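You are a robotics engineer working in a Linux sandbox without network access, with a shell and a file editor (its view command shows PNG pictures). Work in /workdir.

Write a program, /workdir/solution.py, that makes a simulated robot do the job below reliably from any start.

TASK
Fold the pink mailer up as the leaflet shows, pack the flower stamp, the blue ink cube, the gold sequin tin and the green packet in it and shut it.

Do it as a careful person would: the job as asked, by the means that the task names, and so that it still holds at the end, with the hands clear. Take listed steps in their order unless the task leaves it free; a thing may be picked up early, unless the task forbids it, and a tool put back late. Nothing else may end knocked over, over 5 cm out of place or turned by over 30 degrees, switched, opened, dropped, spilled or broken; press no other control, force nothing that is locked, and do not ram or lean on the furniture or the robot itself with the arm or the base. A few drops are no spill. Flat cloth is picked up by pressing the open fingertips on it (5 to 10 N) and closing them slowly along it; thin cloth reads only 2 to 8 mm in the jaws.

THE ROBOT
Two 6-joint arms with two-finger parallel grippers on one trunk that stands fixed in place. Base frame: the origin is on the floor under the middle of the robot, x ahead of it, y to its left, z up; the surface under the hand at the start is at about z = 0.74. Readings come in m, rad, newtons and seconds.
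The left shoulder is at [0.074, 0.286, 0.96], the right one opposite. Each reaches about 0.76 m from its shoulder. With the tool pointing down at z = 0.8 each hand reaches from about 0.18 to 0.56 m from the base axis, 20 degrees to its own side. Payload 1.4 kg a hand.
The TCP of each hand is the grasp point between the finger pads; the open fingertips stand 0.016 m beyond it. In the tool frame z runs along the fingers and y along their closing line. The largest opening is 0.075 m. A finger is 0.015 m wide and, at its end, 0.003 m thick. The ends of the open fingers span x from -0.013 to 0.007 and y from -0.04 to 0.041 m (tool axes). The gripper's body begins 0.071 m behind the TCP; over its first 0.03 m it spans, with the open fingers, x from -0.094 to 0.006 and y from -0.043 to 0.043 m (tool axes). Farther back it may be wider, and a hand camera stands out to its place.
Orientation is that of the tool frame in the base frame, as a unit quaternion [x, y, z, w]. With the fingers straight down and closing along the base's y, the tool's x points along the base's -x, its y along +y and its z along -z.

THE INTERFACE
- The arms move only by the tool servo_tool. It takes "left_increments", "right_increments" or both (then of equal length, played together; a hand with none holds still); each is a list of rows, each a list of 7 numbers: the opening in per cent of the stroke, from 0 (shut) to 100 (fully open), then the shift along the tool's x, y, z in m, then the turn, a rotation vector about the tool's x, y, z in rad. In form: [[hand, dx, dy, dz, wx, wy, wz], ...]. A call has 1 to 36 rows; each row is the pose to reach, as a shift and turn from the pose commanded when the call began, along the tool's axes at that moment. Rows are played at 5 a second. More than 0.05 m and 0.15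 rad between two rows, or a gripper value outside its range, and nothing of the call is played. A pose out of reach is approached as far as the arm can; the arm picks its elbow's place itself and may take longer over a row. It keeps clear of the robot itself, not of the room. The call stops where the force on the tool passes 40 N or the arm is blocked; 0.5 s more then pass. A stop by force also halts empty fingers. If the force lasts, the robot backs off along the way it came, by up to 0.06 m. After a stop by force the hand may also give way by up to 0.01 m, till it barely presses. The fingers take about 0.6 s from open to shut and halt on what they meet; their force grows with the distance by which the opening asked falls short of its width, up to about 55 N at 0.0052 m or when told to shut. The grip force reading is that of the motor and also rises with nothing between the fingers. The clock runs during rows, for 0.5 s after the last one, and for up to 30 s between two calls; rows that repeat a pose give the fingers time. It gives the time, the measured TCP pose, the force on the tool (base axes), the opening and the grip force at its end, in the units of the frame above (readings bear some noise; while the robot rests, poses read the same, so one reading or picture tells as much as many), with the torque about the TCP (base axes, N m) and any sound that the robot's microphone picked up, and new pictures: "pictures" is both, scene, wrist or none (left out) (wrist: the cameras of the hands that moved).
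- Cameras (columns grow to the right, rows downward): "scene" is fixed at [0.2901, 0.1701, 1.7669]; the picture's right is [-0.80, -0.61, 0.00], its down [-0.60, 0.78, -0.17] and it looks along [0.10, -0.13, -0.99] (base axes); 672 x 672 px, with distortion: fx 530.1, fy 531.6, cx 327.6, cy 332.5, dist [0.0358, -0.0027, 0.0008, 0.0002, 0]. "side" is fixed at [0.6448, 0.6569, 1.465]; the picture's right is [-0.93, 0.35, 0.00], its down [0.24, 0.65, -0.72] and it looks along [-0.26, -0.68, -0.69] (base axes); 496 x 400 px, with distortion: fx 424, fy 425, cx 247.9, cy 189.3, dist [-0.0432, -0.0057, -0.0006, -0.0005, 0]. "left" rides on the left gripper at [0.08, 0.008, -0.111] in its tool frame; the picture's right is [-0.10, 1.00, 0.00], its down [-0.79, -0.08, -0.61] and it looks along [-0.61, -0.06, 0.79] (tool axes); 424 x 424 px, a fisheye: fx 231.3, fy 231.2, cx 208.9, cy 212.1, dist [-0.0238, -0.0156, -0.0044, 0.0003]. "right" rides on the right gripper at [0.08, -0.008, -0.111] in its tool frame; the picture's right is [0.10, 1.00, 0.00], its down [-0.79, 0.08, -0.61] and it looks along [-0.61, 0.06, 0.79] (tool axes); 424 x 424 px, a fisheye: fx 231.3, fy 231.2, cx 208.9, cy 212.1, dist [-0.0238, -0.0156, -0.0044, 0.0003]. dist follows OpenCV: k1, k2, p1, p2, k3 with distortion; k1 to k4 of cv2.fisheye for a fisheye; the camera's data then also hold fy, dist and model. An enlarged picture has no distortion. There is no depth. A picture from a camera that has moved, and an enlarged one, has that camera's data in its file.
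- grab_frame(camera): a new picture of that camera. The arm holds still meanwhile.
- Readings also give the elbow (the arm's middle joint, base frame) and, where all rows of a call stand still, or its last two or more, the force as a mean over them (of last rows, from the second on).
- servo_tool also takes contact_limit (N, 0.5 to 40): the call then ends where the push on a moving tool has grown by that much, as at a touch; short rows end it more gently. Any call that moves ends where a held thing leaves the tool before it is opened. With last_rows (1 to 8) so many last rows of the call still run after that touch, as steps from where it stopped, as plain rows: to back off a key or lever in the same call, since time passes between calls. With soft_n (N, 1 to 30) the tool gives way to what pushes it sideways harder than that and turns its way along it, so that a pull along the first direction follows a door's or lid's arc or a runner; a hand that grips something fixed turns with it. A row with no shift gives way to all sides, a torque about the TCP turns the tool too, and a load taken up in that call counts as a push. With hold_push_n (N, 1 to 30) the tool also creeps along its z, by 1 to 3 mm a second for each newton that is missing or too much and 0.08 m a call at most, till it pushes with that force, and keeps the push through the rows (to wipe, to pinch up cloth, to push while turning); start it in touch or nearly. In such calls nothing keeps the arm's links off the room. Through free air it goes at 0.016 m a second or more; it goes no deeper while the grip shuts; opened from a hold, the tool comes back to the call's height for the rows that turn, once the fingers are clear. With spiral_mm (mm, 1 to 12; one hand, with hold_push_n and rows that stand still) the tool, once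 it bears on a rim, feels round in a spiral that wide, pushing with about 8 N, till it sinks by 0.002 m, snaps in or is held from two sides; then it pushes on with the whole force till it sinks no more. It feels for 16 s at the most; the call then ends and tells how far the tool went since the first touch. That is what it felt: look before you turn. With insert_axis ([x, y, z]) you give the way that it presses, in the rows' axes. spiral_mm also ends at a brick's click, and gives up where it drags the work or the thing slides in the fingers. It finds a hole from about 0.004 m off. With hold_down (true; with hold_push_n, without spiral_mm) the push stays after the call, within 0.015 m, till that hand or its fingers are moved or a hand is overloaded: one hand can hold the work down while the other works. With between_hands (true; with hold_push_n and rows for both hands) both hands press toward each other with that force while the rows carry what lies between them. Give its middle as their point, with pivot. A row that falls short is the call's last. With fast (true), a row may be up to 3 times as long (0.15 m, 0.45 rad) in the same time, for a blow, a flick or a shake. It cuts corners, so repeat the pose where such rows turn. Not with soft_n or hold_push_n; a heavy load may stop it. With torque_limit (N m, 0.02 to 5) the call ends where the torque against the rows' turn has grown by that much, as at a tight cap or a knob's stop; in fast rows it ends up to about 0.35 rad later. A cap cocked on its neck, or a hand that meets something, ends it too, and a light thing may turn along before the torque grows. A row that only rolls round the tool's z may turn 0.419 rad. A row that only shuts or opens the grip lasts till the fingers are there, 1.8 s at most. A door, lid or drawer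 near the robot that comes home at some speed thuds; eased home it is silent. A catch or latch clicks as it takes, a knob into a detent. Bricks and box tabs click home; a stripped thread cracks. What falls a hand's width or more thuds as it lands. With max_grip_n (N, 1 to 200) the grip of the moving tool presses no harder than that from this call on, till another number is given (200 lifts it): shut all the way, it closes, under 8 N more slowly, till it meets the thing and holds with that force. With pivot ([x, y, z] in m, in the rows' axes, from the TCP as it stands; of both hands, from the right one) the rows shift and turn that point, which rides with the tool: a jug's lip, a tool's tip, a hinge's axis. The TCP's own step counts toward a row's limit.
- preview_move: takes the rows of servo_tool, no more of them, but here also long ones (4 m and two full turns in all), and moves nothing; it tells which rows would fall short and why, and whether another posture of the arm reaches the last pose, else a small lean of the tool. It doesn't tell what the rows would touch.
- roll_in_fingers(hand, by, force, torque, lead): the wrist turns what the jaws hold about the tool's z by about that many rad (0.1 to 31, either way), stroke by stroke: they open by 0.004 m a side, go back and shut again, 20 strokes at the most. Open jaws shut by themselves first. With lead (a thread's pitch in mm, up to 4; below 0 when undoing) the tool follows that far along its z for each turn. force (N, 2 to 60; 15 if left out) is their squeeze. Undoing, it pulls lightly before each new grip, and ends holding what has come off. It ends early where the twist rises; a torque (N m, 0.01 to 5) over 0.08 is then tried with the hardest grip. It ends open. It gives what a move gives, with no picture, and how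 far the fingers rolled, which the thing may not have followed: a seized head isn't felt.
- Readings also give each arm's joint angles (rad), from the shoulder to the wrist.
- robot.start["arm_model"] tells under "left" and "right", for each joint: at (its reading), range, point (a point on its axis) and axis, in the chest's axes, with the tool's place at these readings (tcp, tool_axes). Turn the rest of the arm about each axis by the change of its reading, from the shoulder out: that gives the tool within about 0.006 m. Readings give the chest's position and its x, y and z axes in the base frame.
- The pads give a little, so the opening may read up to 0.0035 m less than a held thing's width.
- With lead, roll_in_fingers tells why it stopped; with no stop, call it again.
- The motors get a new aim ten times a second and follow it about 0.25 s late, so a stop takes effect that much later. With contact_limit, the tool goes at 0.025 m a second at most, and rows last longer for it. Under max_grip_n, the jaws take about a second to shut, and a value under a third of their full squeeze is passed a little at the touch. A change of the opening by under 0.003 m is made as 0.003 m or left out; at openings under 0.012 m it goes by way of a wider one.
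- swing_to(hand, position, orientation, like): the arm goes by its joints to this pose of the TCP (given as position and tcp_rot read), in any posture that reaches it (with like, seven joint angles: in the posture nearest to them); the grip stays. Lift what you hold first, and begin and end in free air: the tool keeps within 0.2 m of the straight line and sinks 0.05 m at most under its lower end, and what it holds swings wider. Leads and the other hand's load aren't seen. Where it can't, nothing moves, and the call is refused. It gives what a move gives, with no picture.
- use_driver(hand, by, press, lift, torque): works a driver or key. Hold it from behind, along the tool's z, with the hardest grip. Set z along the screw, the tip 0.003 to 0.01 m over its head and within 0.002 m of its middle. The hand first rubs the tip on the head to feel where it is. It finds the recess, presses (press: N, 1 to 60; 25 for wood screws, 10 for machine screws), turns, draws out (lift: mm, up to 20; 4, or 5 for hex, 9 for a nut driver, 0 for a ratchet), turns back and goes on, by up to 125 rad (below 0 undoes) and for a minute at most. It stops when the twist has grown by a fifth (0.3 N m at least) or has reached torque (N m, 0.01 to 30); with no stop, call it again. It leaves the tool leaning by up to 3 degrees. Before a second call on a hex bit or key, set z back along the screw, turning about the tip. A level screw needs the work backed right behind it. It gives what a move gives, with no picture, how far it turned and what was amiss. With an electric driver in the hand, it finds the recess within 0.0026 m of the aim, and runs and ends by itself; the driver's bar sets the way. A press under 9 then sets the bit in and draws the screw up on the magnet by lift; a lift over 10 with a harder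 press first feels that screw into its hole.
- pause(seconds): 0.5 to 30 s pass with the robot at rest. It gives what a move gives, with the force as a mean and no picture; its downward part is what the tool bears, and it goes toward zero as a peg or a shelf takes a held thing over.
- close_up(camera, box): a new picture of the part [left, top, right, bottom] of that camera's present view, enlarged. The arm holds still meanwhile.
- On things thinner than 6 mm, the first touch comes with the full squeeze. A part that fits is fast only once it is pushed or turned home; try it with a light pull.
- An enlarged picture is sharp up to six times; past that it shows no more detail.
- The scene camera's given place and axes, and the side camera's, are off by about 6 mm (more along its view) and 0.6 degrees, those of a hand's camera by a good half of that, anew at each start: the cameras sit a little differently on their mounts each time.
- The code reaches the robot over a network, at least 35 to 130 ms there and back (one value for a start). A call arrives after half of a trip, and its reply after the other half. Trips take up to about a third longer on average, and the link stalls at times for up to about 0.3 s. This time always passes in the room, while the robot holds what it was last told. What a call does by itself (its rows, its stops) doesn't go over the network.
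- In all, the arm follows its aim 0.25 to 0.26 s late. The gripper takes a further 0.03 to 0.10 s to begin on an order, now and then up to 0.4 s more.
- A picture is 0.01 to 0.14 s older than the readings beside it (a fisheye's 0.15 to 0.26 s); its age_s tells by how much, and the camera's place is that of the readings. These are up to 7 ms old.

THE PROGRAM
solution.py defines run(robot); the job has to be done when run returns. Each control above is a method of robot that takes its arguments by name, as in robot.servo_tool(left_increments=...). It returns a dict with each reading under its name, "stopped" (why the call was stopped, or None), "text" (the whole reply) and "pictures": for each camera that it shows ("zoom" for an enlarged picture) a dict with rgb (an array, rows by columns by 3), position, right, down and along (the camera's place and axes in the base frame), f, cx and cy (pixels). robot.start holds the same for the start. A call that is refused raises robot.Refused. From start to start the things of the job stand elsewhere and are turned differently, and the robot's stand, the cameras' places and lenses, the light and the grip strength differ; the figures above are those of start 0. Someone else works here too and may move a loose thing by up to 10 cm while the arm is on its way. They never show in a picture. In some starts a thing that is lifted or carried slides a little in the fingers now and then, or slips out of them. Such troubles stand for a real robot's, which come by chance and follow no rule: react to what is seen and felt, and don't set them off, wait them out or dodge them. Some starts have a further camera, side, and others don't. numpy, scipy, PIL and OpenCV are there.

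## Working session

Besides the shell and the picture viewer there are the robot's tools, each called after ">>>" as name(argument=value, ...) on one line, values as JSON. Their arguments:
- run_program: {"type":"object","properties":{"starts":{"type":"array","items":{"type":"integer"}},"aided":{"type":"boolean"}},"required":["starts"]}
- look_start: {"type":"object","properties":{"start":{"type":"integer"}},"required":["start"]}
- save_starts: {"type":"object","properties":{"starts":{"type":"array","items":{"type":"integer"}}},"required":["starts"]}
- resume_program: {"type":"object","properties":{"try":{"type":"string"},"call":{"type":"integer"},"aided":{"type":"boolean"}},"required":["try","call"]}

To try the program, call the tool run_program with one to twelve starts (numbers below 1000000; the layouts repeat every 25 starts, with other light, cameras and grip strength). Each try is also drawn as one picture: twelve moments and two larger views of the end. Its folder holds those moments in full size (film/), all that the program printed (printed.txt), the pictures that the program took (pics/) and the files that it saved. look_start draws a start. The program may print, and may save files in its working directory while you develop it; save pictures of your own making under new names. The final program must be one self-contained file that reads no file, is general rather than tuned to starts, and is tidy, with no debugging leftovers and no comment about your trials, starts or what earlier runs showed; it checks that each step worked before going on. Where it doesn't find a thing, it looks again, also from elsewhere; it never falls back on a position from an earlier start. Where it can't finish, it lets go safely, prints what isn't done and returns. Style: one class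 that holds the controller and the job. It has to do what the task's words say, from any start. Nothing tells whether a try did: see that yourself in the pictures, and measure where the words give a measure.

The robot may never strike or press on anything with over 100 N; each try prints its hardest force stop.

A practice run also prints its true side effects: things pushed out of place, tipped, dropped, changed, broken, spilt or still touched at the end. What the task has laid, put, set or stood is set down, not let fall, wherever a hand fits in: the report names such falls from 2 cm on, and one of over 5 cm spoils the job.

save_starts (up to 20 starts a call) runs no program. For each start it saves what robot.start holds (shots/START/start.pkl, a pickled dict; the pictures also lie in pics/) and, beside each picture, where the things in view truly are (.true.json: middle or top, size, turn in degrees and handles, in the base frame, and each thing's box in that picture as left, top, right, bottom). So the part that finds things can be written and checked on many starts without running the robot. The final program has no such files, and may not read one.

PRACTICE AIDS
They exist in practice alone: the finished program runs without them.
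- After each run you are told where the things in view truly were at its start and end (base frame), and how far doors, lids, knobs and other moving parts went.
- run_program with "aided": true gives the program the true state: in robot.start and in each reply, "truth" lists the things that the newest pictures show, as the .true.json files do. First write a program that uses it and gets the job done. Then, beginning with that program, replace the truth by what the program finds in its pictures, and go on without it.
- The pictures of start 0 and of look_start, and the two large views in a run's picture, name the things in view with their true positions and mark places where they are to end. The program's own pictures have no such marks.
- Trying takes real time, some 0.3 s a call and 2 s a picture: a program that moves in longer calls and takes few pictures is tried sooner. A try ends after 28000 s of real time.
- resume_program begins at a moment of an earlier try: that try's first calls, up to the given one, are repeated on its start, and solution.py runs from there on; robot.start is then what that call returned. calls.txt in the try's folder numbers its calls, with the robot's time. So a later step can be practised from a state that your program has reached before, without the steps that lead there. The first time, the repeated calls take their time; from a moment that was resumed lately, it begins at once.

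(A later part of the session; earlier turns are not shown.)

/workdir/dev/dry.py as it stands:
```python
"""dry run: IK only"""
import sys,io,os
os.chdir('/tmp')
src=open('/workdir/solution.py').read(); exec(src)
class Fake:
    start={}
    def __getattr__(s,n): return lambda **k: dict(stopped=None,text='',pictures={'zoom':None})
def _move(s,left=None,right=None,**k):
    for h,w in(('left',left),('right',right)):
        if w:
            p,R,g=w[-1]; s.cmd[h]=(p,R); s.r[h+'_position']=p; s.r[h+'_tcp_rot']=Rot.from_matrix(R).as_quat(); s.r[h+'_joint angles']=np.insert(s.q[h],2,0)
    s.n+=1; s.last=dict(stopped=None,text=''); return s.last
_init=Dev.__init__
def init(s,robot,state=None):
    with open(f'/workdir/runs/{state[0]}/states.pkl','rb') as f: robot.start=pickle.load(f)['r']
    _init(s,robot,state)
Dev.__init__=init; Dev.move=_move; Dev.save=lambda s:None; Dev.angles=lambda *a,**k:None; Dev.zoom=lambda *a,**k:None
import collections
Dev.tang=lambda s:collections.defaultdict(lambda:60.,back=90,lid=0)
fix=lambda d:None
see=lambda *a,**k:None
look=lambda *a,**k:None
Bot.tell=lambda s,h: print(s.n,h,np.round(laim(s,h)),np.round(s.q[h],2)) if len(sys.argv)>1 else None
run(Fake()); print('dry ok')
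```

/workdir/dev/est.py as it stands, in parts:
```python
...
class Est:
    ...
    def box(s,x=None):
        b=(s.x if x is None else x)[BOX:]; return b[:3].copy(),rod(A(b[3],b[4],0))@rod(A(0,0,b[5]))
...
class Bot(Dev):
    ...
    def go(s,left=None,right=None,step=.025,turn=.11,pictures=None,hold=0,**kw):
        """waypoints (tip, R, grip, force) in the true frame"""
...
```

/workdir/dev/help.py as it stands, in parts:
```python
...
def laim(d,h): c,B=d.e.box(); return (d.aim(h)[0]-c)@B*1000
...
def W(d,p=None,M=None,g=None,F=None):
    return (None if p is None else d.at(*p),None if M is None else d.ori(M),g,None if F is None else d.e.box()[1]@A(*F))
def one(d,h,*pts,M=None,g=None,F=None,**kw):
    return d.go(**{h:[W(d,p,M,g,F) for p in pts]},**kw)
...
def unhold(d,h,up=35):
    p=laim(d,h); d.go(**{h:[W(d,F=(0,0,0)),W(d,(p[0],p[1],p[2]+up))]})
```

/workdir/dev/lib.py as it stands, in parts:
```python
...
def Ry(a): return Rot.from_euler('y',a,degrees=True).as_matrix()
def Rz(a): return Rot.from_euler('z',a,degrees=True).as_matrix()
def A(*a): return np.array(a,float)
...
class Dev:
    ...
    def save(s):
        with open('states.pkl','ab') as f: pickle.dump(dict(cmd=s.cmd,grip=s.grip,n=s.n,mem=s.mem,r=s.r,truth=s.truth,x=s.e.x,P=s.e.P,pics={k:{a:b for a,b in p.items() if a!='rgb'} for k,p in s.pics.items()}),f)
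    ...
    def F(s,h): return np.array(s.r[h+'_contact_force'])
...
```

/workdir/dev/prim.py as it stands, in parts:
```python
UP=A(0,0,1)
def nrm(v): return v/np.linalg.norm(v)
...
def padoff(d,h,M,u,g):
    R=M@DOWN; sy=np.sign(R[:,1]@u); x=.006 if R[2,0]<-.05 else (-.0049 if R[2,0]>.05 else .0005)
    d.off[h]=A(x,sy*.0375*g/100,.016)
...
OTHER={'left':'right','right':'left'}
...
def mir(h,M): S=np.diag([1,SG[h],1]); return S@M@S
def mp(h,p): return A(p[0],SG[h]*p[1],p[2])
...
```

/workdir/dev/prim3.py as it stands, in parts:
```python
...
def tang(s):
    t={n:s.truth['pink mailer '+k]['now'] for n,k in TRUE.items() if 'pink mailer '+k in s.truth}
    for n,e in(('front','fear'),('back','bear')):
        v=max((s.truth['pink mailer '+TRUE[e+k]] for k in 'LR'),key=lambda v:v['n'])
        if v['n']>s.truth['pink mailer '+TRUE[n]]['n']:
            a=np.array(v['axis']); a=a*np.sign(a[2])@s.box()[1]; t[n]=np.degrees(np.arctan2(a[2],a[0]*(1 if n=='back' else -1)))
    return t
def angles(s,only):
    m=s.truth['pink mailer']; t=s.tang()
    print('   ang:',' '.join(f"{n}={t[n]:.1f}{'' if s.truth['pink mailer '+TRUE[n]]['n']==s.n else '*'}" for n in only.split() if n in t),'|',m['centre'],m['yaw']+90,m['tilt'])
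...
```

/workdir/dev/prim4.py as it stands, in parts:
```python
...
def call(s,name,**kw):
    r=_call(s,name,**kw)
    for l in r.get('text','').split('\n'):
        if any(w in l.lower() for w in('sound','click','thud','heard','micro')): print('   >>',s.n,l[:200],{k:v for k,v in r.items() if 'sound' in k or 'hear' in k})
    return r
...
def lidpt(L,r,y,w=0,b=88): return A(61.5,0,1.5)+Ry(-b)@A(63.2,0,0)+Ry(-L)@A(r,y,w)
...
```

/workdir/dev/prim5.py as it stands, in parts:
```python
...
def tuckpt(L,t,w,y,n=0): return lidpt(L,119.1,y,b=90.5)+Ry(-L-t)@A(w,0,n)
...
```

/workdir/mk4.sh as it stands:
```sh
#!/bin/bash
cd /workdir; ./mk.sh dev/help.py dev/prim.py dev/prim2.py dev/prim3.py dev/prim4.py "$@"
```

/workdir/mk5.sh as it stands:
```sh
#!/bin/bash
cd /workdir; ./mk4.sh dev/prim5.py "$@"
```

View /workdir/v/a.png

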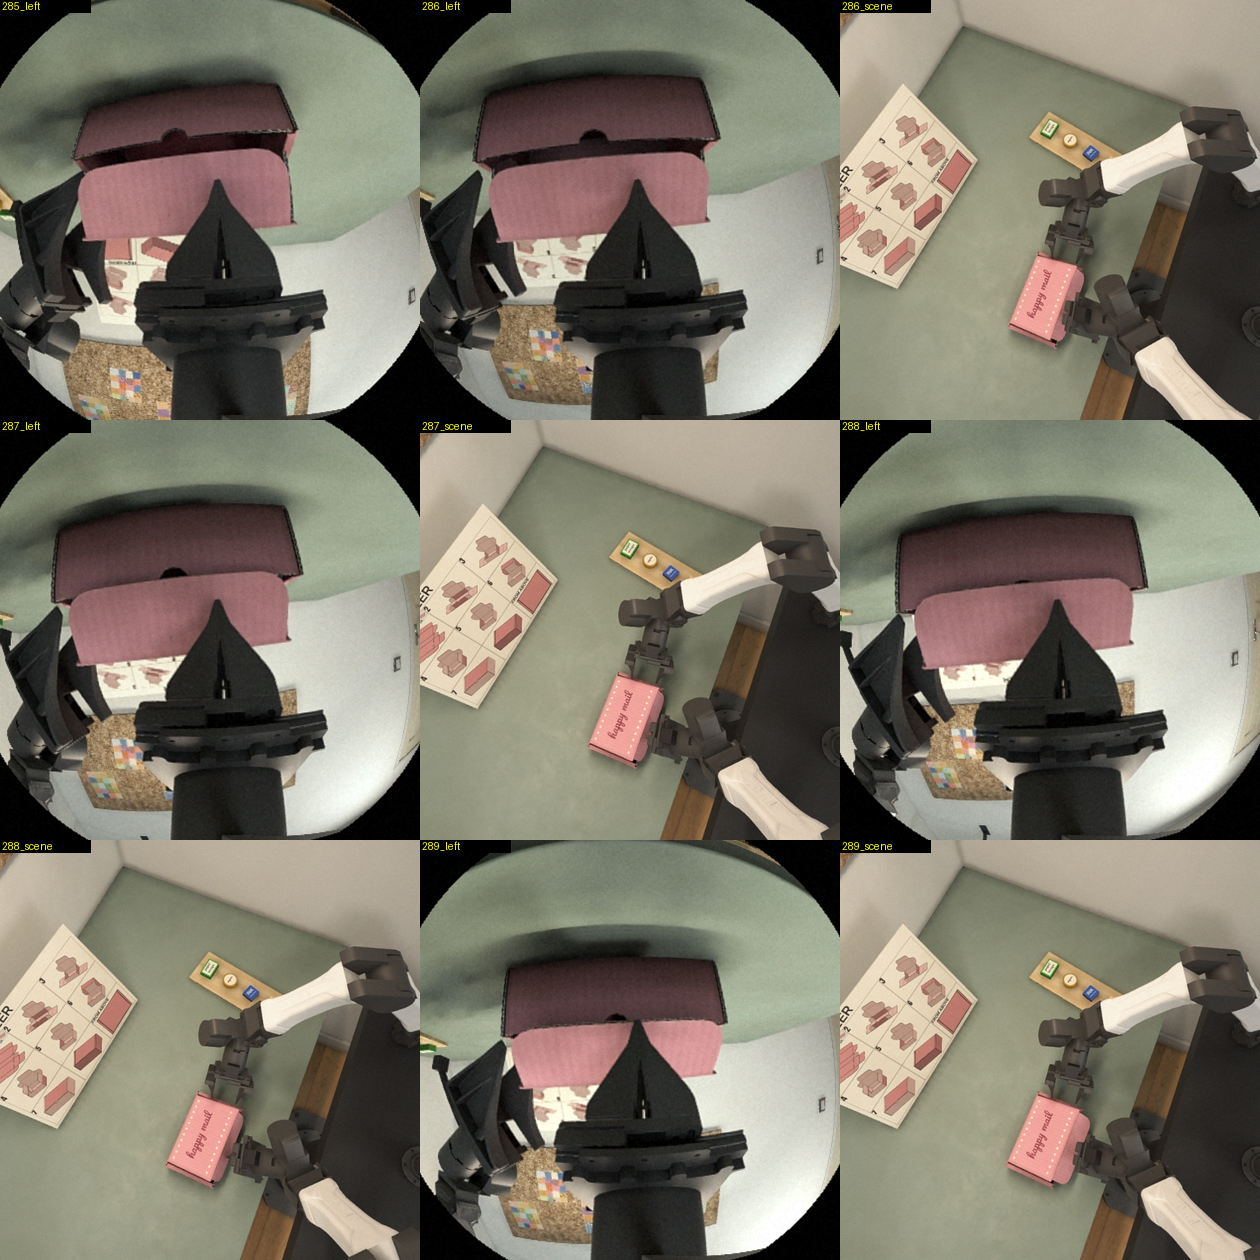

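```bash
cd /workdir; cat >> dev/prim5.py <<'E'
def steer(d,h,O,y=-15,w0=38):
    t=d.tang(); L0,t0=t['back']+t['lid'],t['tuck']; o=OTHER[h]; F0=d.force[o]@d.e.box()[1]
    Mf=lambda a:mir(h,Ry(-np.interp(a,(-40,50,95),(0,5,22)))@Rz(-90)@Ry(-45))
    padoff(d,h,Mf(0),-X,100)
    def f(L,t):
        N=.0026*max(t-t0,0)/(w0/1000); T=(.0028*(.45*(L-90)+7)-N*(w0/1000+.119*np.cos(np.radians(t))))/(.119*np.sin(np.radians(t)))
        return Ry(-L-t)@A(T,0,N)
    def w(L,t,up=0,F=1): return W(d,mp(h,tuckpt(L,t,w0,y,-1.5-up)),Mf(L+t-180),100,F*f(L,t))
    d.go(**{h:[w(L0,t0,50,0)]}); d.go(**{h:[w(L0,t0,4,0)]},pictures='wrist'); d.angles(O)
    way=[(L0,t0),(112,t0+8),(132,75),(143,95),(147,112),(155,112),(161,112)]
    for a,b in zip(way,way[1:]):
        P=np.linspace(a,b,5)[1:]
        d.go(**{h:[w(*p) for p in P],o:[W(d,F=F0-.5*f(*p)*X) for p in P]},step=.01,pictures='both' if b[0]>145 else 'wrist'); d.angles(O)
    d.go(**{h:[w(161,100,0,.5),w(161,100,12,0)],o:[W(d,F=F0)]},step=.006,pictures='both'); d.angles(O)
    p=laim(d,h); one(d,h,p+A(-5,0,60),pictures='both'); d.angles(O)
def shut(d,h,O):
    d.off[h]=A(.006,0,.016); M=mir(h,Rz(-90)@Ry(-30)); t=d.tang()
    def w(L,up=0): return W(d,mp(h,lidpt(L,105,0,-1.5-up,b=90.5)),M,0)
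    d.go(**{h:[w(150,30)]}); d.go(**{h:[w(160)]},pictures='wrist'); d.angles(O)
    for L in(168,174,178,181,184):
        d.go(**{h:[w(L)]},step=.006,hold=1,pictures='wrist'); d.angles(O)
    d.call('pause',seconds=8)
    d.go(**{h:[w(178),w(172),w(172,60)]},step=.01,pictures='both'); d.angles(O)
    for k in range(3): d.call('pause',seconds=10); d.call('grab_frame',camera='scene'); d.angles(O)
E
cat > dev/e58.py <<'E'
def run(robot):
    d=Bot(robot,('079_start12',230)); O='back lid tuck wingL wingR'; fix(d)
    for k in range(3):
        f=d.F('right')[2]; print(f)
        if f>27: break
        d.go(right=[(None,None,None,d.force['right']-UP*(30-f)*.7)])
    steer(d,'left',O); fix(d); unhold(d,'right',60); shut(d,'left',O)
    d.save()
E
./mk5.sh dev/e58.py; python3 dev/dry.py v
```

```text
0.0
231 right [ -4. -97.  66.] [ 0.5   0.71  1.69  0.29  0.66 -1.06]
0.0
232 right [ -4. -97.  66.] [ 0.5   0.71  1.69  0.29  0.66 -1.06]
0.0
233 right [ -4. -97.  66.] [ 0.5   0.71  1.69  0.29  0.66 -1.06]
234 left [ 54. -15. 247.] [ 0.22  0.52  1.15  1.1   0.91 -1.04]
235 left [ 31. -15. 208.] [ 0.24  0.43  1.46  0.87  0.91 -1.01]
236 left [-22. -15. 177.] [ 0.3   0.23  1.85  0.61  0.95 -0.94]
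236 right [ -4. -97.  66.] [ 0.5   0.71  1.69  0.29  0.66 -1.06]
237 left [-53. -15. 137.] [ 0.35  0.16  2.1   0.37  0.98 -0.9 ]
237 right [ -4. -97.  66.] [ 0.5   0.71  1.69  0.29  0.66 -1.06]
238 left [-56. -15. 105.] [ 0.37  0.17  2.25  0.15  1.02 -0.89]
238 right [ -4. -97.  66.] [ 0.5   0.71  1.69  0.29  0.66 -1.06]
239 left [-48. -15.  93.] [ 0.39  0.15  2.36 -0.05  1.09 -0.92]
239 right [ -4. -97.  66.] [ 0.5   0.71  1.69  0.29  0.66 -1.06]
240 left [-51. -15.  77.] [ 0.42  0.17  2.44 -0.19  1.13 -0.92]
240 right [ -4. -97.  66.] [ 0.5   0.71  1.69  0.29  0.66 -1.06]
241 left [-51. -15.  65.] [ 0.43  0.19  2.49 -0.3   1.15 -0.92]
241 right [ -4. -97.  66.] [ 0.5   0.71  1.69  0.29  0.66 -1.06]
242 left [-71. -15.  68.] [ 0.44  0.16  2.49 -0.22  1.13 -0.88]
242 right [ -4. -97.  66.] [ 0.5   0.71  1.69  0.29  0.66 -1.06]
243 left [-76. -15. 128.] [ 0.45 -0.04  2.4   0.07  1.13 -0.87]
244 right [ -4. -97. 126.] [ 0.5   0.6   1.61  0.48  0.66 -1.05]
245 left [-14.  -0. 144.] [ 0.41  0.26  1.86  0.71  1.18 -0.91]
246 left [-37.  -0. 102.] [ 0.44  0.25  2.05  0.51  1.19 -0.87]
247 left [-41.   0.  88.] [ 0.45  0.27  2.1   0.45  1.2  -0.86]
248 left [-43.   0.  77.] [ 0.45  0.29  2.12  0.4   1.2  -0.86]
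249 left [-44.   0.  70.] [ 0.46  0.3   2.14  0.37  1.2  -0.86]
250 left [-44.   0.  64.] [ 0.46  0.32  2.15  0.35  1.2  -0.86]
251 left [-44.   0.  59.] [ 0.46  0.33  2.16  0.32  1.2  -0.86]
253 left [-34.   0. 140.] [ 0.44  0.2   1.95  0.66  1.19 -0.87]
dry ok
```

>>> resume_program(try="079_start12", call=230, aided=true)

```text
start 12: the program ran to its end; ended at 550 s after 29 calls; force stops 0; side effects: swap box lid is still touched; swap box flap is still touched; picture: runs/080_start12/film.png
truly, at the start (base frame, m): pink mailer middle [0.445, 0.045, 0.741], turned -89.0 degrees; flower stamp middle [0.395, -0.292, 0.757], turned -95.0 degrees; pink mailer inside top [0.449, 0.045, 0.743], turned -89.0 degrees; blue ink cube middle [0.467, -0.305, 0.757], turned -109.0 degrees; gold sequin tin middle [0.54, -0.319, 0.757], turned -101.0 degrees; green packet middle [0.611, -0.332, 0.757], turned -97.0 degrees; pink mailer front wall middle [0.353, 0.043, 0.741], turned to 0.0 degrees (shut 90.0, open 0.0); pink mailer right front ear middle [0.357, -0.08, 0.741], turned to -0.0 degrees (shut 90.0, open 0.0); pink mailer left front ear middle [0.351, 0.165, 0.741], turned to -0.0 degrees (shut 90.0, open 0.0); pink mailer right outer wall middle [0.449, -0.085, 0.741], turned to 0.0 degrees (shut 90.0, open 0.0); pink mailer left outer wall middle [0.442, 0.175, 0.741], turned to 0.0 degrees (shut 90.0, open 0.0); swap goods board middle [0.503, -0.312, 0.744], turned -101.0 degrees; pink mailer right inner wall middle [0.45, -0.154, 0.741], turned to 0.0 degrees (shut 90.0, open 0.0); pink mailer right wall top middle [0.449, -0.12, 0.741], turned to 0.0 degrees (shut 90.0, open 0.0); pink mailer left wall top middle [0.441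, 0.21, 0.741], turned to 0.0 degrees (shut 90.0, open 0.0); pink mailer left inner wall middle [0.441, 0.244, 0.741], turned to 0.0 degrees (shut 90.0, open 0.0)
truly, at the end (base frame, m): pink mailer middle [0.365, 0.146, 0.752], turned -71.0 degrees; flower stamp middle [0.395, -0.292, 0.757], turned -95.0 degrees; pink mailer inside top [0.369, 0.147, 0.754], turned -71.0 degrees; blue ink cube middle [0.467, -0.305, 0.757], turned -109.0 degrees; gold sequin tin middle [0.54, -0.319, 0.757], turned -101.0 degrees; green packet middle [0.611, -0.332, 0.757], turned -97.0 degrees; pink mailer tuck flap middle [0.34, 0.117, 0.924], turned to -31.3 degrees (shut 90.0, open 0.0); pink mailer lid middle [0.385, 0.141, 0.856], turned to 45.8 degrees (shut 90.0, open 0.0); pink mailer right lid wing middle [0.397, 0.056, 0.83], turned to 89.6 degrees (shut 90.0, open 0.0); pink mailer right wall top middle [0.399, 0.05, 0.805], turned to 79.9 degrees (shut 90.0, open 0.0); pink mailer right outer wall middle [0.398, 0.051, 0.773], turned to 89.6 degrees (shut 90.0, open 0.0); pink mailer left lid wing middle [0.34, 0.219, 0.849], turned to 88.8 degrees (shut 90.0, open 0.0); pink mailer right inner wall middle [0.396, 0.057, 0.775], turned to 99.4 degrees (shut 90.0, open 0.0); pink mailer front wall middle [0.308, 0.123, 0.783], turned to 90.3 degrees (shut 90.0, open 0.0); pink mailer left wall top middle [0.336, 0.229, 0.826], turned to 83.7 degrees (shut 90.0, open 0.0); pink mailer back wall middle [0.424, 0.163, 0.784], turned to 90.7 degrees (shut 90.0, open 0.0)
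truly, parts that move: pink mailer front wall turns from 90 (shut) to 0 (open) degrees: 0 at the start, 0 to 90.3 on the way, 90.3 at the end; pink mailer right front ear turns from 90 (shut) to 0 (open) degrees: -0 at the start, -0 to 89.6 on the way, 89.6 at the end; pink mailer left front ear turns from 90 (shut) to 0 (open) degrees: -0 at the start, -0 to 89.6 on the way, 89.6 at the end; pink mailer right outer wall turns from 90 (shut) to 0 (open) degrees: 0 at the start, 0 to 90.4 on the way, 89.6 at the end; pink mailer left outer wall turns from 90 (shut) to 0 (open) degrees: 0 at the start, 0 to 0 on the way, 0 at the end; pink mailer right inner wall turns from 90 (shut) to 0 (open) degrees: 0 at the start, 0 to 99.5 on the way, 99.4 at the end; pink mailer right wall top turns from 90 (shut) to 0 (open) degrees: 0 at the start, 0 to 79.9 on the way, 79.9 at the end; pink mailer left wall top turns from 90 (shut) to 0 (open) degrees: 0 at the start, 0 to 83.7 on the way, 83.7 at the end
1] rot=7.7 F=[-0.2  0.3  2. ] gap=75.0
#241 t=492.8 r tip=[ -63.2 -155.5   -5.4] err=[-59.  -58.3 -71.4] rot=19.6 F=[ 5.3  2.6 27.2] gap=59.6
   ang: back=91.2 lid=40.1 tuck=63.0 wingL=88.6 wingR=89.7 | [0.438, 0.13, 0.741] 13.0 0
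#242 t=494.2 l tip=[-48.7 -23.3  81.1] err=[22.2 -8.4 13.1] rot=6.6 F=[1.7 0.2 4.3] gap=75.0
#242 t=494.2 r tip=[ -62.1 -155.5   -5.2] err=[-57.9 -58.4 -71.2] rot=19.7 F=[ 2.   1.8 24.3] gap=59.6
   ang: back=91.2* lid=47.9 tuck=45.4 wingL=88.6 wingR=89.7 | [0.423, 0.123, 0.741] 11.0 0
#243 t=495.4 l tip=[-73.  -13.4 128.1] err=[2.9 1.5 0.1] rot=0.5 F=[-0.1  0.2 -0.3] gap=75.0
   ang: back=91.2* lid=20.0 tuck=46.3 wingL=88.6 wingR=89.7 | [0.379, 0.122, 0.741] 8.0 0
#244 t=499.0 r tip=[ 27.9 -98.6 124.6] err=[ 1.3 -0.4 -1.4] rot=0.4 F=[-0.6 -0.  -0.6] gap=59.6
#245 t=500.5 l tip=[  1.7 -16.  154.2] err=[ 15.9 -16.    9.7] rot=5.9 F=[ 1.5 -1.   3.2] gap=32.5
#246 t=501.5 l tip=[-19.4 -14.4 111.4] err=[ 17.8 -14.4   9.3] rot=5.6 F=[-2.3  2.8 10.2] gap=32.8
   ang: back=91.2 lid=60.4 tuck=-48.1 wingL=88.5 wingR=89.6 | [0.395, 0.132, 0.747] 16.0 3
#247 t=502.9 l tip=[-17.4 -17.8 102.2] err=[ 24.1 -17.8  14.2] rot=7.7 F=[-2.   3.1 13. ] gap=32.8
   ang: back=91.2 lid=64.8 tuck=-50.5 wingL=88.5 wingR=89.6 | [0.403, 0.127, 0.746] 15.0 2
#248 t=504.1 l tip=[-12.7 -22.6  94.9] err=[ 30.6 -22.7  17.7] rot=10.0 F=[-1.5  3.6 13.9] gap=32.8
   ang: back=91.2* lid=68.0 tuck=-52.0 wingL=88.5 wingR=89.6 | [0.411, 0.122, 0.744] 15.0 1
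#249 t=505.2 l tip=[ -7.7 -26.9  89.7] err=[ 36.2 -26.9  19.9] rot=11.5 F=[-2.8  3.4 15.4] gap=32.8
   ang: back=91.2* lid=70.4 tuck=-53.3 wingL=88.6 wingR=89.6 | [0.419, 0.117, 0.743] 14.0 1
#250 t=506.2 l tip=[ -4.4 -27.6  86.4] err=[ 39.7 -27.7  22. ] rot=12.3 F=[-2.4  3.7 15.8] gap=32.8
   ang: back=91.2* lid=75.7 tuck=-53.9 wingL=88.7 wingR=89.6 | [0.419, 0.117, 0.747] 14.0 4
#251 t=507.2 l tip=[  0.4 -28.3  82.7] err=[ 44.4 -28.3  23.8] rot=13.2 F=[-1.7  3.5 15.4] gap=32.8
   ang: back=91.2* lid=82.5 tuck=-54.2 wingL=88.9 wingR=89.6 | [0.42, 0.116, 0.752] 14.0 9
#253 t=518.3 l tip=[-30.6  -4.5 141. ] err=[ 3.9 -4.5  0.8] rot=1.7 F=[1.  0.1 0.5] gap=32.5
   ang: back=91.2 lid=46.1 tuck=-32.6 wingL=88.8 wingR=89.6 | [0.365, 0.146, 0.753] 19.0 7
   ang: back=90.8 lid=46.0 tuck=-31.8 wingL=88.8 wingR=89.6 | [0.365, 0.146, 0.753] 19.0 7
   ang: back=90.7 lid=45.9 tuck=-31.5 wingL=88.8 wingR=89.6 | [0.365, 0.146, 0.752] 19.0 6
   ang: back=90.7 lid=45.8 tuck=-31.3 wingL=88.8 wingR=89.6 | [0.365, 0.146, 0.752] 19.0 6
```

```bash
cd /workdir; head -40 runs/080_start12/printed.txt
```

```text
18.5
#231 t=477.0 r tip=[ -14.3 -101.7   52.6] err=[-10.1  -4.6 -13.4] rot=1.5 F=[ 0.8 -0.8 24.5] gap=59.6
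24.5
#232 t=477.8 r tip=[ -46.4 -141.3   12.3] err=[-42.2 -44.1 -53.7] rot=16.0 F=[-0.6 -0.5  0.4] gap=59.6
0.4
#233 t=479.6 r tip=[ -62.1 -155.1   -5.2] err=[-57.9 -57.9 -71.2] rot=19.8 F=[ 3.6  0.8 25.6] gap=59.4
#234 t=481.6 l tip=[ 94.2 -14.5 247.6] err=[0.8 0.5 3.3] rot=0.6 F=[-3.1  0.6 -1. ] gap=75.0
#235 t=482.6 l tip=[ 56.2 -16.3 217.5] err=[-0.6 -1.3  1. ] rot=0.4 F=[ 1.2 -0.8  0.1] gap=75.0
   ang: back=89.4 lid=-6.2 tuck=44.6 wingL=88.6 wingR=89.7 | [0.408, 0.125, 0.741] 9.0 0
#236 t=484.9 l tip=[-18.9 -16.4 187.3] err=[ 1.  -1.4  0.4] rot=0.4 F=[2.1 0.4 2. ] gap=75.0
#236 t=484.9 r tip=[ -61.9 -155.1   -4.3] err=[-57.7 -58.  -70.3] rot=19.7 F=[ 3.8  1.7 23.4] gap=59.6
   ang: back=90.9 lid=21.7 tuck=51.0 wingL=88.6 wingR=89.7 | [0.408, 0.125, 0.741] 9.0 0
#237 t=487.1 l tip=[-49.4 -15.3 139.5] err=[ 3.9 -0.3  2.2] rot=1.0 F=[0.7 0.4 3.1] gap=75.0
#237 t=487.1 r tip=[ -62.2 -155.7   -5.1] err=[-58.  -58.5 -71.1] rot=19.9 F=[ 4.   2.5 25.8] gap=59.6
   ang: back=91.2 lid=44.8 tuck=65.1 wingL=88.6 wingR=89.7 | [0.408, 0.125, 0.741] 9.0 0
#238 t=488.6 l tip=[-33.1 -17.3 110.1] err=[22.4 -2.3  5.2] rot=5.6 F=[1.7 0.3 0.4] gap=75.0
#238 t=488.6 r tip=[ -62.9 -155.6   -5.2] err=[-58.7 -58.4 -71.2] rot=19.9 F=[ 4.3  2.2 24.6] gap=59.6
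   ang: back=91.2* lid=39.4 tuck=45.8 wingL=88.6 wingR=89.7 | [0.439, 0.131, 0.741] 14.0 0
#239 t=490.0 l tip=[-23.2 -16.4  99. ] err=[24.5 -1.4  6.5] rot=5.8 F=[ 1.3 -1.4  1.1] gap=75.0
#239 t=490.0 r tip=[ -63.3 -155.2   -5.3] err=[-59.1 -58.1 -71.3] rot=19.7 F=[ 4.9 -0.4 26.1] gap=59.6
   ang: back=91.2 lid=35.6 tuck=52.3 wingL=88.6 wingR=89.7 | [0.438, 0.131, 0.741] 13.0 0
#240 t=491.4 l tip=[-20.8 -18.2  90.1] err=[29.7 -3.3 12.9] rot=6.9 F=[ 1.3 -0.7  1.7] gap=75.0
#240 t=491.4 r tip=[ -63.2 -155.3   -5.4] err=[-59.  -58.2 -71.4] rot=19.8 F=[ 3.6  1.1 26.7] gap=59.6
   ang: back=91.2 lid=37.3 tuck=59.2 wingL=88.6 wingR=89.7 | [0.438, 0.13, 0.741] 13.0 0
#241 t=492.8 l tip=[-20.1 -20.4  82.6] err=[31.1 -5.5 17.1] rot=7.7 F=[-0.2  0.3  2. ] gap=75.0
#241 t=492.8 r tip=[ -63.2 -155.5   -5.4] err=[-59.  -58.3 -71.4] rot=19.6 F=[ 5.3  2.6 27.2] gap=59.6
   ang: back=91.2 lid=40.1 tuck=63.0 wingL=88.6 wingR=89.7 | [0.438, 0.13, 0.741] 13.0 0
#242 t=494.2 l tip=[-48.7 -23.3  81.1] err=[22.2 -8.4 13.1] rot=6.6 F=[1.7 0.2 4.3] gap=75.0
#242 t=494.2 r tip=[ -62.1 -155.5   -5.2] err=[-57.9 -58.4 -71.2] rot=19.7 F=[ 2.   1.8 24.3] gap=59.6
   ang: back=91.2* lid=47.9 tuck=45.4 wingL=88.6 wingR=89.7 | [0.423, 0.123, 0.741] 11.0 0
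#243 t=495.4 l tip=[-73.  -13.4 128.1] err=[2.9 1.5 0.1] rot=0.5 F=[-0.1  0.2 -0.3] gap=75.0
   ang: back=91.2* lid=20.0 tuck=46.3 wingL=88.6 wingR=89.7 | [0.379, 0.122, 0.741] 8.0 0
#244 t=499.0 r tip=[ 27.9 -98.6 124.6] err=[ 1.3 -0.4 -1.4] rot=0.4 F=[-0.6 -0.  -0.6] gap=59.6
#245 t=500.5 l tip=[  1.7 -16.  154.2] err=[ 15.9 -16.    9.7] rot=5.9 F=[ 1.5 -1.   3.2] gap=32.5
#246 t=501.5 l tip=[-19.4 -14.4 111.4] err=[ 17.8 -14.4   9.3] rot=5.6 F=[-2.3  2.8 10.2] gap=32.8
   ang: back=91.2 lid=60.4 tuck=-48.1 wingL=88.5 wingR=89.6 | [0.395, 0.132, 0.747] 16.0 3
#247 t=502.9 l tip=[-17.4 -17.8 102.2] err=[ 24.1 -17.8  14.2] rot=7.7 F=[-2.   3.1 13. ] gap=32.8
   ang: back=91.2 lid=64.8 tuck=-50.5 wingL=88.5 wingR=89.6 | [0.403, 0.127, 0.746] 15.0 2
#248 t=504.1 l tip=[-12.7 -22.6  94.9] err=[ 30.6 -22.7  17.7] rot=10.0 F=[-1.5  3.6 13.9] gap=32.8
   ang: back=91.2* lid=68.0 tuck=-52.0 wingL=88.5 wingR=89.6 | [0.411, 0.122, 0.744] 15.0 1
```

```bash
cd /workdir; cat >> dev/prim5.py <<'E'
def corner(d,h,O,y=10,lean=25,u=38):
    t=d.tang(); L0,t0=t['back']+t['lid'],t['tuck']; d.off[h]=A(.006,0,.016)
    P1=lambda L,t,w,up=0:tuckpt(L,t,w,y,-1.5-up)
    P2=lambda L,up=0:lidpt(L,119.1-u,y,-1.5-up,b=90.5)
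    def span(a,b,F=0):
        v=b-a; return W(d,mp(h,(a+b)/2),mir(h,Ry(-np.degrees(np.arctan2(v[2],v[0])))@Rz(-90)@Ry(-lean)),np.linalg.norm(v)/.75,(0,0,-F))
    t1=t0+14; v=nrm(P2(136)-P1(136,t1,45))*75
    def push(L,t,up=0,F=0): a=P1(L,t,45,up); return span(a,a+v*np.interp(L,(100,125),(1,1))+UP*np.interp(L,(90,136),(15,0)),F)
    d.go(**{h:[push(L0,t0,45)]}); d.go(**{h:[push(L0,t0,4)]},pictures='wrist'); d.angles(O)
    for a,b in(((L0,t0),(112,t0+6)),((112,t0+6),(136,t1))):
        d.go(**{h:[push(*p,0,.8) for p in np.linspace(a,b,5)[1:]]},step=.01,pictures='wrist'); d.angles(O)
    way=[(136,t1,45),(141,78,42),(144,96,39),(146,115,35),(154,115,35),(162,115,35)]
    for a,b in zip(way,way[1:]):
        d.go(**{h:[span(P1(*p),P2(p[0]),1) for p in np.linspace(a,b,4)[1:]]},step=.006,pictures='both' if b[0]>145 else 'wrist',hold=1); d.angles(O)
    def press(L,F=1,up=0): b=P2(L,up); return span(b-Ry(-8)@X*66,b,F)
    d.go(**{h:[press(162)]},step=.006,turn=.06,pictures='both',hold=1); d.angles(O)
    for L in(170,176,181,185):
        d.go(**{h:[press(L,2)]},step=.005,hold=1,pictures='wrist'); d.angles(O)
    d.call('pause',seconds=8)
    d.go(**{h:[press(178,0),press(172,0),press(172,0,70)]},step=.01,pictures='both'); d.angles(O)
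    for k in range(2): d.call('pause',seconds=10); d.call('grab_frame',camera='scene'); d.angles(O)
E
cat > dev/e59.py <<'E'
def run(robot):
    d=Bot(robot,('079_start12',230)); O='back lid tuck wingL wingR'; fix(d)
    unhold(d,'right',40); one(d,'right',(-20,-220,130)); fix(d)
    corner(d,'left',O)
    d.save()
E
sed -i 's/defaultdict(lambda:60.,back=90,lid=0)/defaultdict(lambda:60.,back=90,lid=-5,tuck=45)/' dev/dry.py
./mk5.sh dev/e59.py; python3 dev/dry.py v
```

```text
231 right [ -4. -97. 106.] [ 0.5   0.63  1.65  0.41  0.66 -1.05]
232 right [ -20. -220.  130.] [ 0.21  0.53  1.68  0.85  0.58 -1.51]
   gave way 2.3
233 left [115.  10. 248.] [ 0.27  0.8   0.59  1.51  1.23 -1.06]
234 left [ 83.  10. 221.] [ 0.3   0.63  1.    1.31  1.23 -1.04]
235 left [ 10.  10. 186.] [ 0.36  0.42  1.45  1.12  1.2  -0.97]
236 left [-32.  10. 130.] [ 0.39  0.41  1.71  0.95  1.15 -0.93]
237 left [-33.  10. 116.] [ 0.47  0.23  2.01  0.6   1.29 -0.88]
238 left [-30.  10. 108.] [ 0.52  0.14  2.19  0.35  1.41 -0.86]
239 left [-25.  10. 104.] [ 0.56  0.1   2.3   0.19  1.5  -0.87]
240 left [-30.  10.  92.] [ 0.63  0.08  2.46 -0.06  1.62 -0.86]
241 left [-33.  10.  79.] [ 0.7   0.12  2.6  -0.33  1.74 -0.87]
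242 left [-48.  10.  87.] [ 0.53  0.18  2.22  0.34  1.37 -0.83]
243 left [-51.  10.  76.] [ 0.54  0.2   2.25  0.29  1.37 -0.83]
244 left [-53.  10.  67.] [ 0.54  0.22  2.27  0.25  1.37 -0.83]
245 left [-53.  10.  60.] [ 0.54  0.24  2.28  0.22  1.37 -0.82]
246 left [-53.  10.  55.] [ 0.54  0.25  2.29  0.2   1.37 -0.82]
248 left [-42.  10. 142.] [ 0.52  0.09  2.07  0.58  1.36 -0.85]
dry ok
```

>>> resume_program(try="079_start12", call=230, aided=true)

```text
start 12: the program ran to its end; ended at 535 s after 22 calls; force stops 0; side effects: none; picture: runs/081_start12/film.png
truly, at the start (base frame, m): pink mailer middle [0.445, 0.045, 0.741], turned -89.0 degrees; flower stamp middle [0.395, -0.292, 0.757], turned -95.0 degrees; pink mailer inside top [0.449, 0.045, 0.743], turned -89.0 degrees; blue ink cube middle [0.467, -0.305, 0.757], turned -109.0 degrees; gold sequin tin middle [0.54, -0.319, 0.757], turned -101.0 degrees; green packet middle [0.611, -0.332, 0.757], turned -97.0 degrees; pink mailer front wall middle [0.353, 0.043, 0.741], turned to 0.0 degrees (shut 90.0, open 0.0); pink mailer right front ear middle [0.357, -0.08, 0.741], turned to -0.0 degrees (shut 90.0, open 0.0); pink mailer left front ear middle [0.351, 0.165, 0.741], turned to -0.0 degrees (shut 90.0, open 0.0); pink mailer right outer wall middle [0.449, -0.085, 0.741], turned to 0.0 degrees (shut 90.0, open 0.0); pink mailer left outer wall middle [0.442, 0.175, 0.741], turned to 0.0 degrees (shut 90.0, open 0.0); swap goods board middle [0.503, -0.312, 0.744], turned -101.0 degrees; pink mailer right inner wall middle [0.45, -0.154, 0.741], turned to 0.0 degrees (shut 90.0, open 0.0); pink mailer right wall top middle [0.449, -0.12, 0.741], turned to 0.0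 degrees (shut 90.0, open 0.0); pink mailer left wall top middle [0.441, 0.21, 0.741], turned to 0.0 degrees (shut 90.0, open 0.0); pink mailer left inner wall middle [0.441, 0.244, 0.741], turned to 0.0 degrees (shut 90.0, open 0.0)
truly, at the end (base frame, m): pink mailer middle [0.432, 0.13, 0.741], turned -81.0 degrees; flower stamp middle [0.395, -0.292, 0.757], turned -95.0 degrees; pink mailer inside top [0.436, 0.131, 0.743], turned -81.0 degrees; blue ink cube middle [0.467, -0.305, 0.757], turned -109.0 degrees; gold sequin tin middle [0.54, -0.319, 0.757], turned -101.0 degrees; green packet middle [0.611, -0.332, 0.757], turned -97.0 degrees; pink mailer tuck flap middle [0.365, 0.12, 0.869], turned to 34.1 degrees (shut 90.0, open 0.0); pink mailer lid middle [0.442, 0.132, 0.837], turned to 56.3 degrees (shut 90.0, open 0.0); pink mailer front wall middle [0.371, 0.121, 0.773], turned to 90.9 degrees (shut 90.0, open 0.0); pink mailer left lid wing middle [0.416, 0.216, 0.818], turned to 88.8 degrees (shut 90.0, open 0.0); pink mailer right lid wing middle [0.442, 0.044, 0.818], turned to 89.7 degrees (shut 90.0, open 0.0); pink mailer left wall top middle [0.418, 0.224, 0.805], turned to 83.7 degrees (shut 90.0, open 0.0); pink mailer right wall top middle [0.446, 0.036, 0.805], turned to 79.9 degrees (shut 90.0, open 0.0); pink mailer left inner wall middle [0.418, 0.221, 0.774], turned to 95.6 degrees (shut 90.0, open 0.0); pink mailer left outer wall middle [0.417, 0.228, 0.773], turned to 89.6 degrees (shut 90.0, open 0.0); pink mailer right outer wall middle [0.446, 0.033, 0.773], turned to 89.7 degrees (shut 90.0, open 0.0)
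truly, parts that move: pink mailer front wall turns from 90 (shut) to 0 (open) degrees: 0 at the start, 0 to 91.2 on the way, 90.9 at the end; pink mailer right front ear turns from 90 (shut) to 0 (open) degrees: -0 at the start, -0 to -0 on the way, -0 at the end; pink mailer left front ear turns from 90 (shut) to 0 (open) degrees: -0 at the start, -0 to 89.6 on the way, 89.6 at the end; pink mailer right outer wall turns from 90 (shut) to 0 (open) degrees: 0 at the start, 0 to 90.2 on the way, 89.7 at the end; pink mailer left outer wall turns from 90 (shut) to 0 (open) degrees: 0 at the start, 0 to 89.6 on the way, 89.6 at the end; pink mailer right inner wall turns from 90 (shut) to 0 (open) degrees: 0 at the start, 0 to 99.4 on the way, 99.4 at the end; pink mailer right wall top turns from 90 (shut) to 0 (open) degrees: 0 at the start, 0 to 79.9 on the way, 79.9 at the end; pink mailer left wall top turns from 90 (shut) to 0 (open) degrees: 0 at the start, 0 to 83.7 on the way, 83.7 at the end
 -0.6  0.4] gap=73.4
   ang: back=90.9 lid=20.8 tuck=52.0 wingL=88.6 wingR=89.7 | [0.405, 0.125, 0.742] 9.0 0
#236 t=487.8 l tip=[-33.1  10.7 130.4] err=[-1.   0.7  0.6] rot=0.4 F=[ 0.  -0.4  1.9] gap=73.4
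   ang: back=91.2 lid=44.6 tuck=59.7 wingL=88.6 wingR=89.7 | [0.405, 0.125, 0.742] 9.0 0
#237 t=489.2 l tip=[-39.3  10.9 114.8] err=[-6.1  0.9 -0.9] rot=1.5 F=[ 0.8 -0.2  1.9] gap=64.4
   ang: back=91.2 lid=54.1 tuck=65.4 wingL=88.6 wingR=89.7 | [0.408, 0.126, 0.741] 9.0 0
#238 t=490.6 l tip=[-34.6  11.7 105.5] err=[-4.7  1.7 -2.1] rot=1.5 F=[ 0.3 -0.5  1.3] gap=53.5
   ang: back=91.2 lid=61.1 tuck=66.3 wingL=88.6 wingR=89.7 | [0.42, 0.128, 0.741] 9.0 0
#239 t=492.0 l tip=[-29.4  11.2 101.5] err=[-4.3  1.2 -2.6] rot=1.1 F=[-0.9 -0.5  0.7] gap=41.7
   ang: back=91.2* lid=65.6 tuck=61.2 wingL=88.6 wingR=89.7 | [0.433, 0.13, 0.741] 9.0 0
#240 t=493.4 l tip=[-33.3  10.6  88.9] err=[-3.5  0.6 -2.9] rot=1.0 F=[ 0.  -0.5  0.9] gap=41.7
   ang: back=91.2* lid=72.2 tuck=61.0 wingL=88.6 wingR=89.7 | [0.433, 0.13, 0.741] 9.0 0
#241 t=494.8 l tip=[-35.5  10.4  76.8] err=[-2.9  0.4 -2.1] rot=0.7 F=[0.3 0.4 2.5] gap=41.4
   ang: back=91.2* lid=78.6 tuck=59.5 wingL=88.8 wingR=89.7 | [0.434, 0.13, 0.741] 9.0 0
#242 t=497.4 l tip=[-45.8   9.6  87.6] err=[ 2.6 -0.4  1. ] rot=0.8 F=[-1.9  1.6  1.5] gap=66.1
   ang: back=91.2* lid=73.8 tuck=46.1 wingL=88.8 wingR=89.7 | [0.434, 0.129, 0.742] 8.0 0
#243 t=498.8 l tip=[-50.7  10.6  74.9] err=[ 0.6  0.6 -0.7] rot=0.6 F=[ 0.3 -0.8  1.7] gap=66.1
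   ang: back=91.2* lid=81.2 tuck=46.1 wingL=88.8 wingR=89.7 | [0.432, 0.131, 0.741] 8.0 0
#244 t=500.0 l tip=[-52.1  10.1  68.1] err=[0.4 0.1 0.8] rot=0.6 F=[-0.1 -1.   0.9] gap=66.1
   ang: back=91.2* lid=84.9 tuck=46.1 wingL=88.9 wingR=89.7 | [0.432, 0.131, 0.742] 8.0 0
#245 t=501.2 l tip=[-52.3  10.3  63.1] err=[0.5 0.3 2.9] rot=0.8 F=[-2.9  2.7 11.7] gap=66.1
   ang: back=91.2* lid=87.1 tuck=33.3 wingL=89.0 wingR=89.7 | [0.432, 0.131, 0.741] 8.0 0
#246 t=502.4 l tip=[-49.8  11.8  59.1] err=[2.9 1.8 4.6] rot=1.0 F=[-7.8  4.1 25.4] gap=65.8
   ang: back=91.2* lid=89.4 tuck=15.3 wingL=89.0 wingR=89.7 | [0.432, 0.131, 0.741] 8.0 0
#248 t=513.3 l tip=[-43.1  11.1 141.6] err=[-1.   1.1 -0.5] rot=0.5 F=[-0.4 -0.6 -0.7] gap=66.1
   ang: back=91.2* lid=56.3 tuck=34.1 wingL=88.8 wingR=89.7 | [0.432, 0.13, 0.741] 9.0 0
   ang: back=91.2* lid=56.3 tuck=34.1 wingL=88.8 wingR=89.7 | [0.432, 0.13, 0.741] 9.0 0
   ang: back=91.2* lid=56.3 tuck=34.1 wingL=88.8 wingR=89.7 | [0.432, 0.13, 0.741] 9.0 0
```

```bash
cd /workdir; cat >> dev/prim5.py <<'E'
def corner(d,h,O,y=-5,lean=35,u=38):
    t=d.tang(); L0,t0=t['back']+t['lid'],t['tuck']; d.off[h]=A(.006,0,.016); o=OTHER[h]
    P1=lambda L,t,w,up=0:tuckpt(L,t,w,y,-1.5-up)
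    P2=lambda L,up=0:lidpt(L,119.1-u,y,-1.5-up,b=90.5)
    def span(a,b,F=(0,0,0)):
        v=b-a; return W(d,mp(h,(a+b)/2),mir(h,Ry(-np.degrees(np.arctan2(v[2],v[0])))@Rz(-90)@Ry(-lean)),np.linalg.norm(v)/.75,F)
    def f(L,t,w):
        N=2.6*min(t-t0+18,.45*t+25)/w; T=(2.8*(.45*(L-90)+25)-N*(w+119*np.cos(np.radians(t))))/(119*np.sin(np.radians(t)))
        return Ry(-L-t)@A(T,0,N)
    def push(L,t,up=0,F=0):
        a=P1(L,t,42,up); p=np.interp(L+t,(130,165,190,222),(0,-14,-14,2)); return span(a,a+Ry(-p)@X*np.interp(t,(65,98),(75,62)),F*f(L,t,42))
    d.go(**{h:[push(L0,t0,45)]}); d.go(**{h:[push(L0,t0,4)]},pictures='wrist'); d.angles(O)
    way=[(L0,t0),(110,t0+5),(123,64),(125,82),(124,98)]
    for a,b in zip(way,way[1:]):
        d.go(**{h:[push(*p,0,.8) for p in np.linspace(a,b,5)[1:]]},step=.01,pictures='wrist'); d.angles(O)
    d.go(**{h:[span(P1(124,103,41),P2(124),.4*f(124,100,42))]},step=.004,pictures='wrist',hold=1); d.angles(O)
    down=lambda L:Ry(-L)@UP*1.2
    d.go(**{h:[span(P1(126,116,38),P2(126),down(126))]},step=.004,pictures='both',hold=1); d.angles(O)
    d.go(**{o:[W(d,F=(0,0,0)),W(d,laim(d,o)+mp(o,(0,25,25))),W(d,mp(o,(-10,210,130)))]},pictures='both'); d.angles(O)
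    for a,b in((126,140),(140,152),(152,162)):
        d.go(**{h:[span(P1(L,116,38),P2(L),down(L)) for L in np.linspace(a,b,4)[1:]]},step=.006,pictures='both',hold=1); d.angles(O)
    def press(L,F=1,up=0): b=P2(L,up); return span(b-Ry(-8)@X*66,b,(0,0,-F))
    d.go(**{h:[press(162)]},step=.006,turn=.06,pictures='both',hold=1); d.angles(O)
    for L in(170,176,181,185):
        d.go(**{h:[press(L,2)]},step=.005,hold=1,pictures='wrist'); d.angles(O)
    d.call('pause',seconds=8)
    d.go(**{h:[press(178,0),press(172,0),press(172,0,70)]},step=.01,pictures='both'); d.angles(O)
    for k in range(2): d.call('pause',seconds=10); d.call('grab_frame',camera='scene'); d.angles(O)
E
cat > dev/e60.py <<'E'
def run(robot):
    d=Bot(robot,('079_start12',230)); O='back lid tuck wingL wingR'; fix(d)
    corner(d,'left',O)
    d.save()
E
./mk5.sh dev/e60.py; python3 dev/dry.py v
```

```text
231 left [117.  -5. 245.] [ 0.24  0.77  0.69  1.41  1.06 -1.07]
232 left [ 86.  -5. 219.] [ 0.26  0.56  1.14  1.15  1.07 -1.04]
233 left [ 18.  -5. 185.] [ 0.29  0.49  1.4   1.12  0.99 -0.98]
234 left [ -9.  -5. 152.] [ 0.32  0.44  1.61  0.98  0.98 -0.95]
235 left [-11.  -5. 141.] [ 0.35  0.32  1.81  0.75  1.05 -0.93]
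236 left [ -7.  -5. 138.] [ 0.38  0.24  1.94  0.58  1.12 -0.92]
237 left [ -9.  -5. 134.] [ 0.36  0.29  1.88  0.65  1.08 -0.92]
238 left [ -7.  -5. 130.] [ 0.39  0.23  1.99  0.51  1.14 -0.92]
239 right [ -10. -210.  130.] [ 0.24  0.56  1.63  0.83  0.59 -1.47]
240 left [-21.  -5. 111.] [ 0.49  0.08  2.32  0.11  1.31 -0.89]
241 left [-28.  -5.  93.] [ 0.58  0.06  2.56 -0.27  1.47 -0.9 ]
242 left [-32.  -5.  77.] [ 0.67  0.16  2.72 -0.65  1.61 -0.94]
243 left [-48.  -5.  87.] [ 0.48  0.15  2.31  0.18  1.21 -0.84]
244 left [-51.  -5.  76.] [ 0.49  0.17  2.34  0.12  1.22 -0.84]
245 left [-53.  -5.  67.] [ 0.49  0.2   2.36  0.08  1.22 -0.83]
246 left [-53.  -5.  60.] [ 0.49  0.22  2.37  0.05  1.22 -0.83]
247 left [-53.  -5.  55.] [ 0.49  0.24  2.38  0.02  1.22 -0.83]
249 left [-42.  -5. 142.] [ 0.47  0.05  2.16  0.43  1.21 -0.85]
dry ok
```

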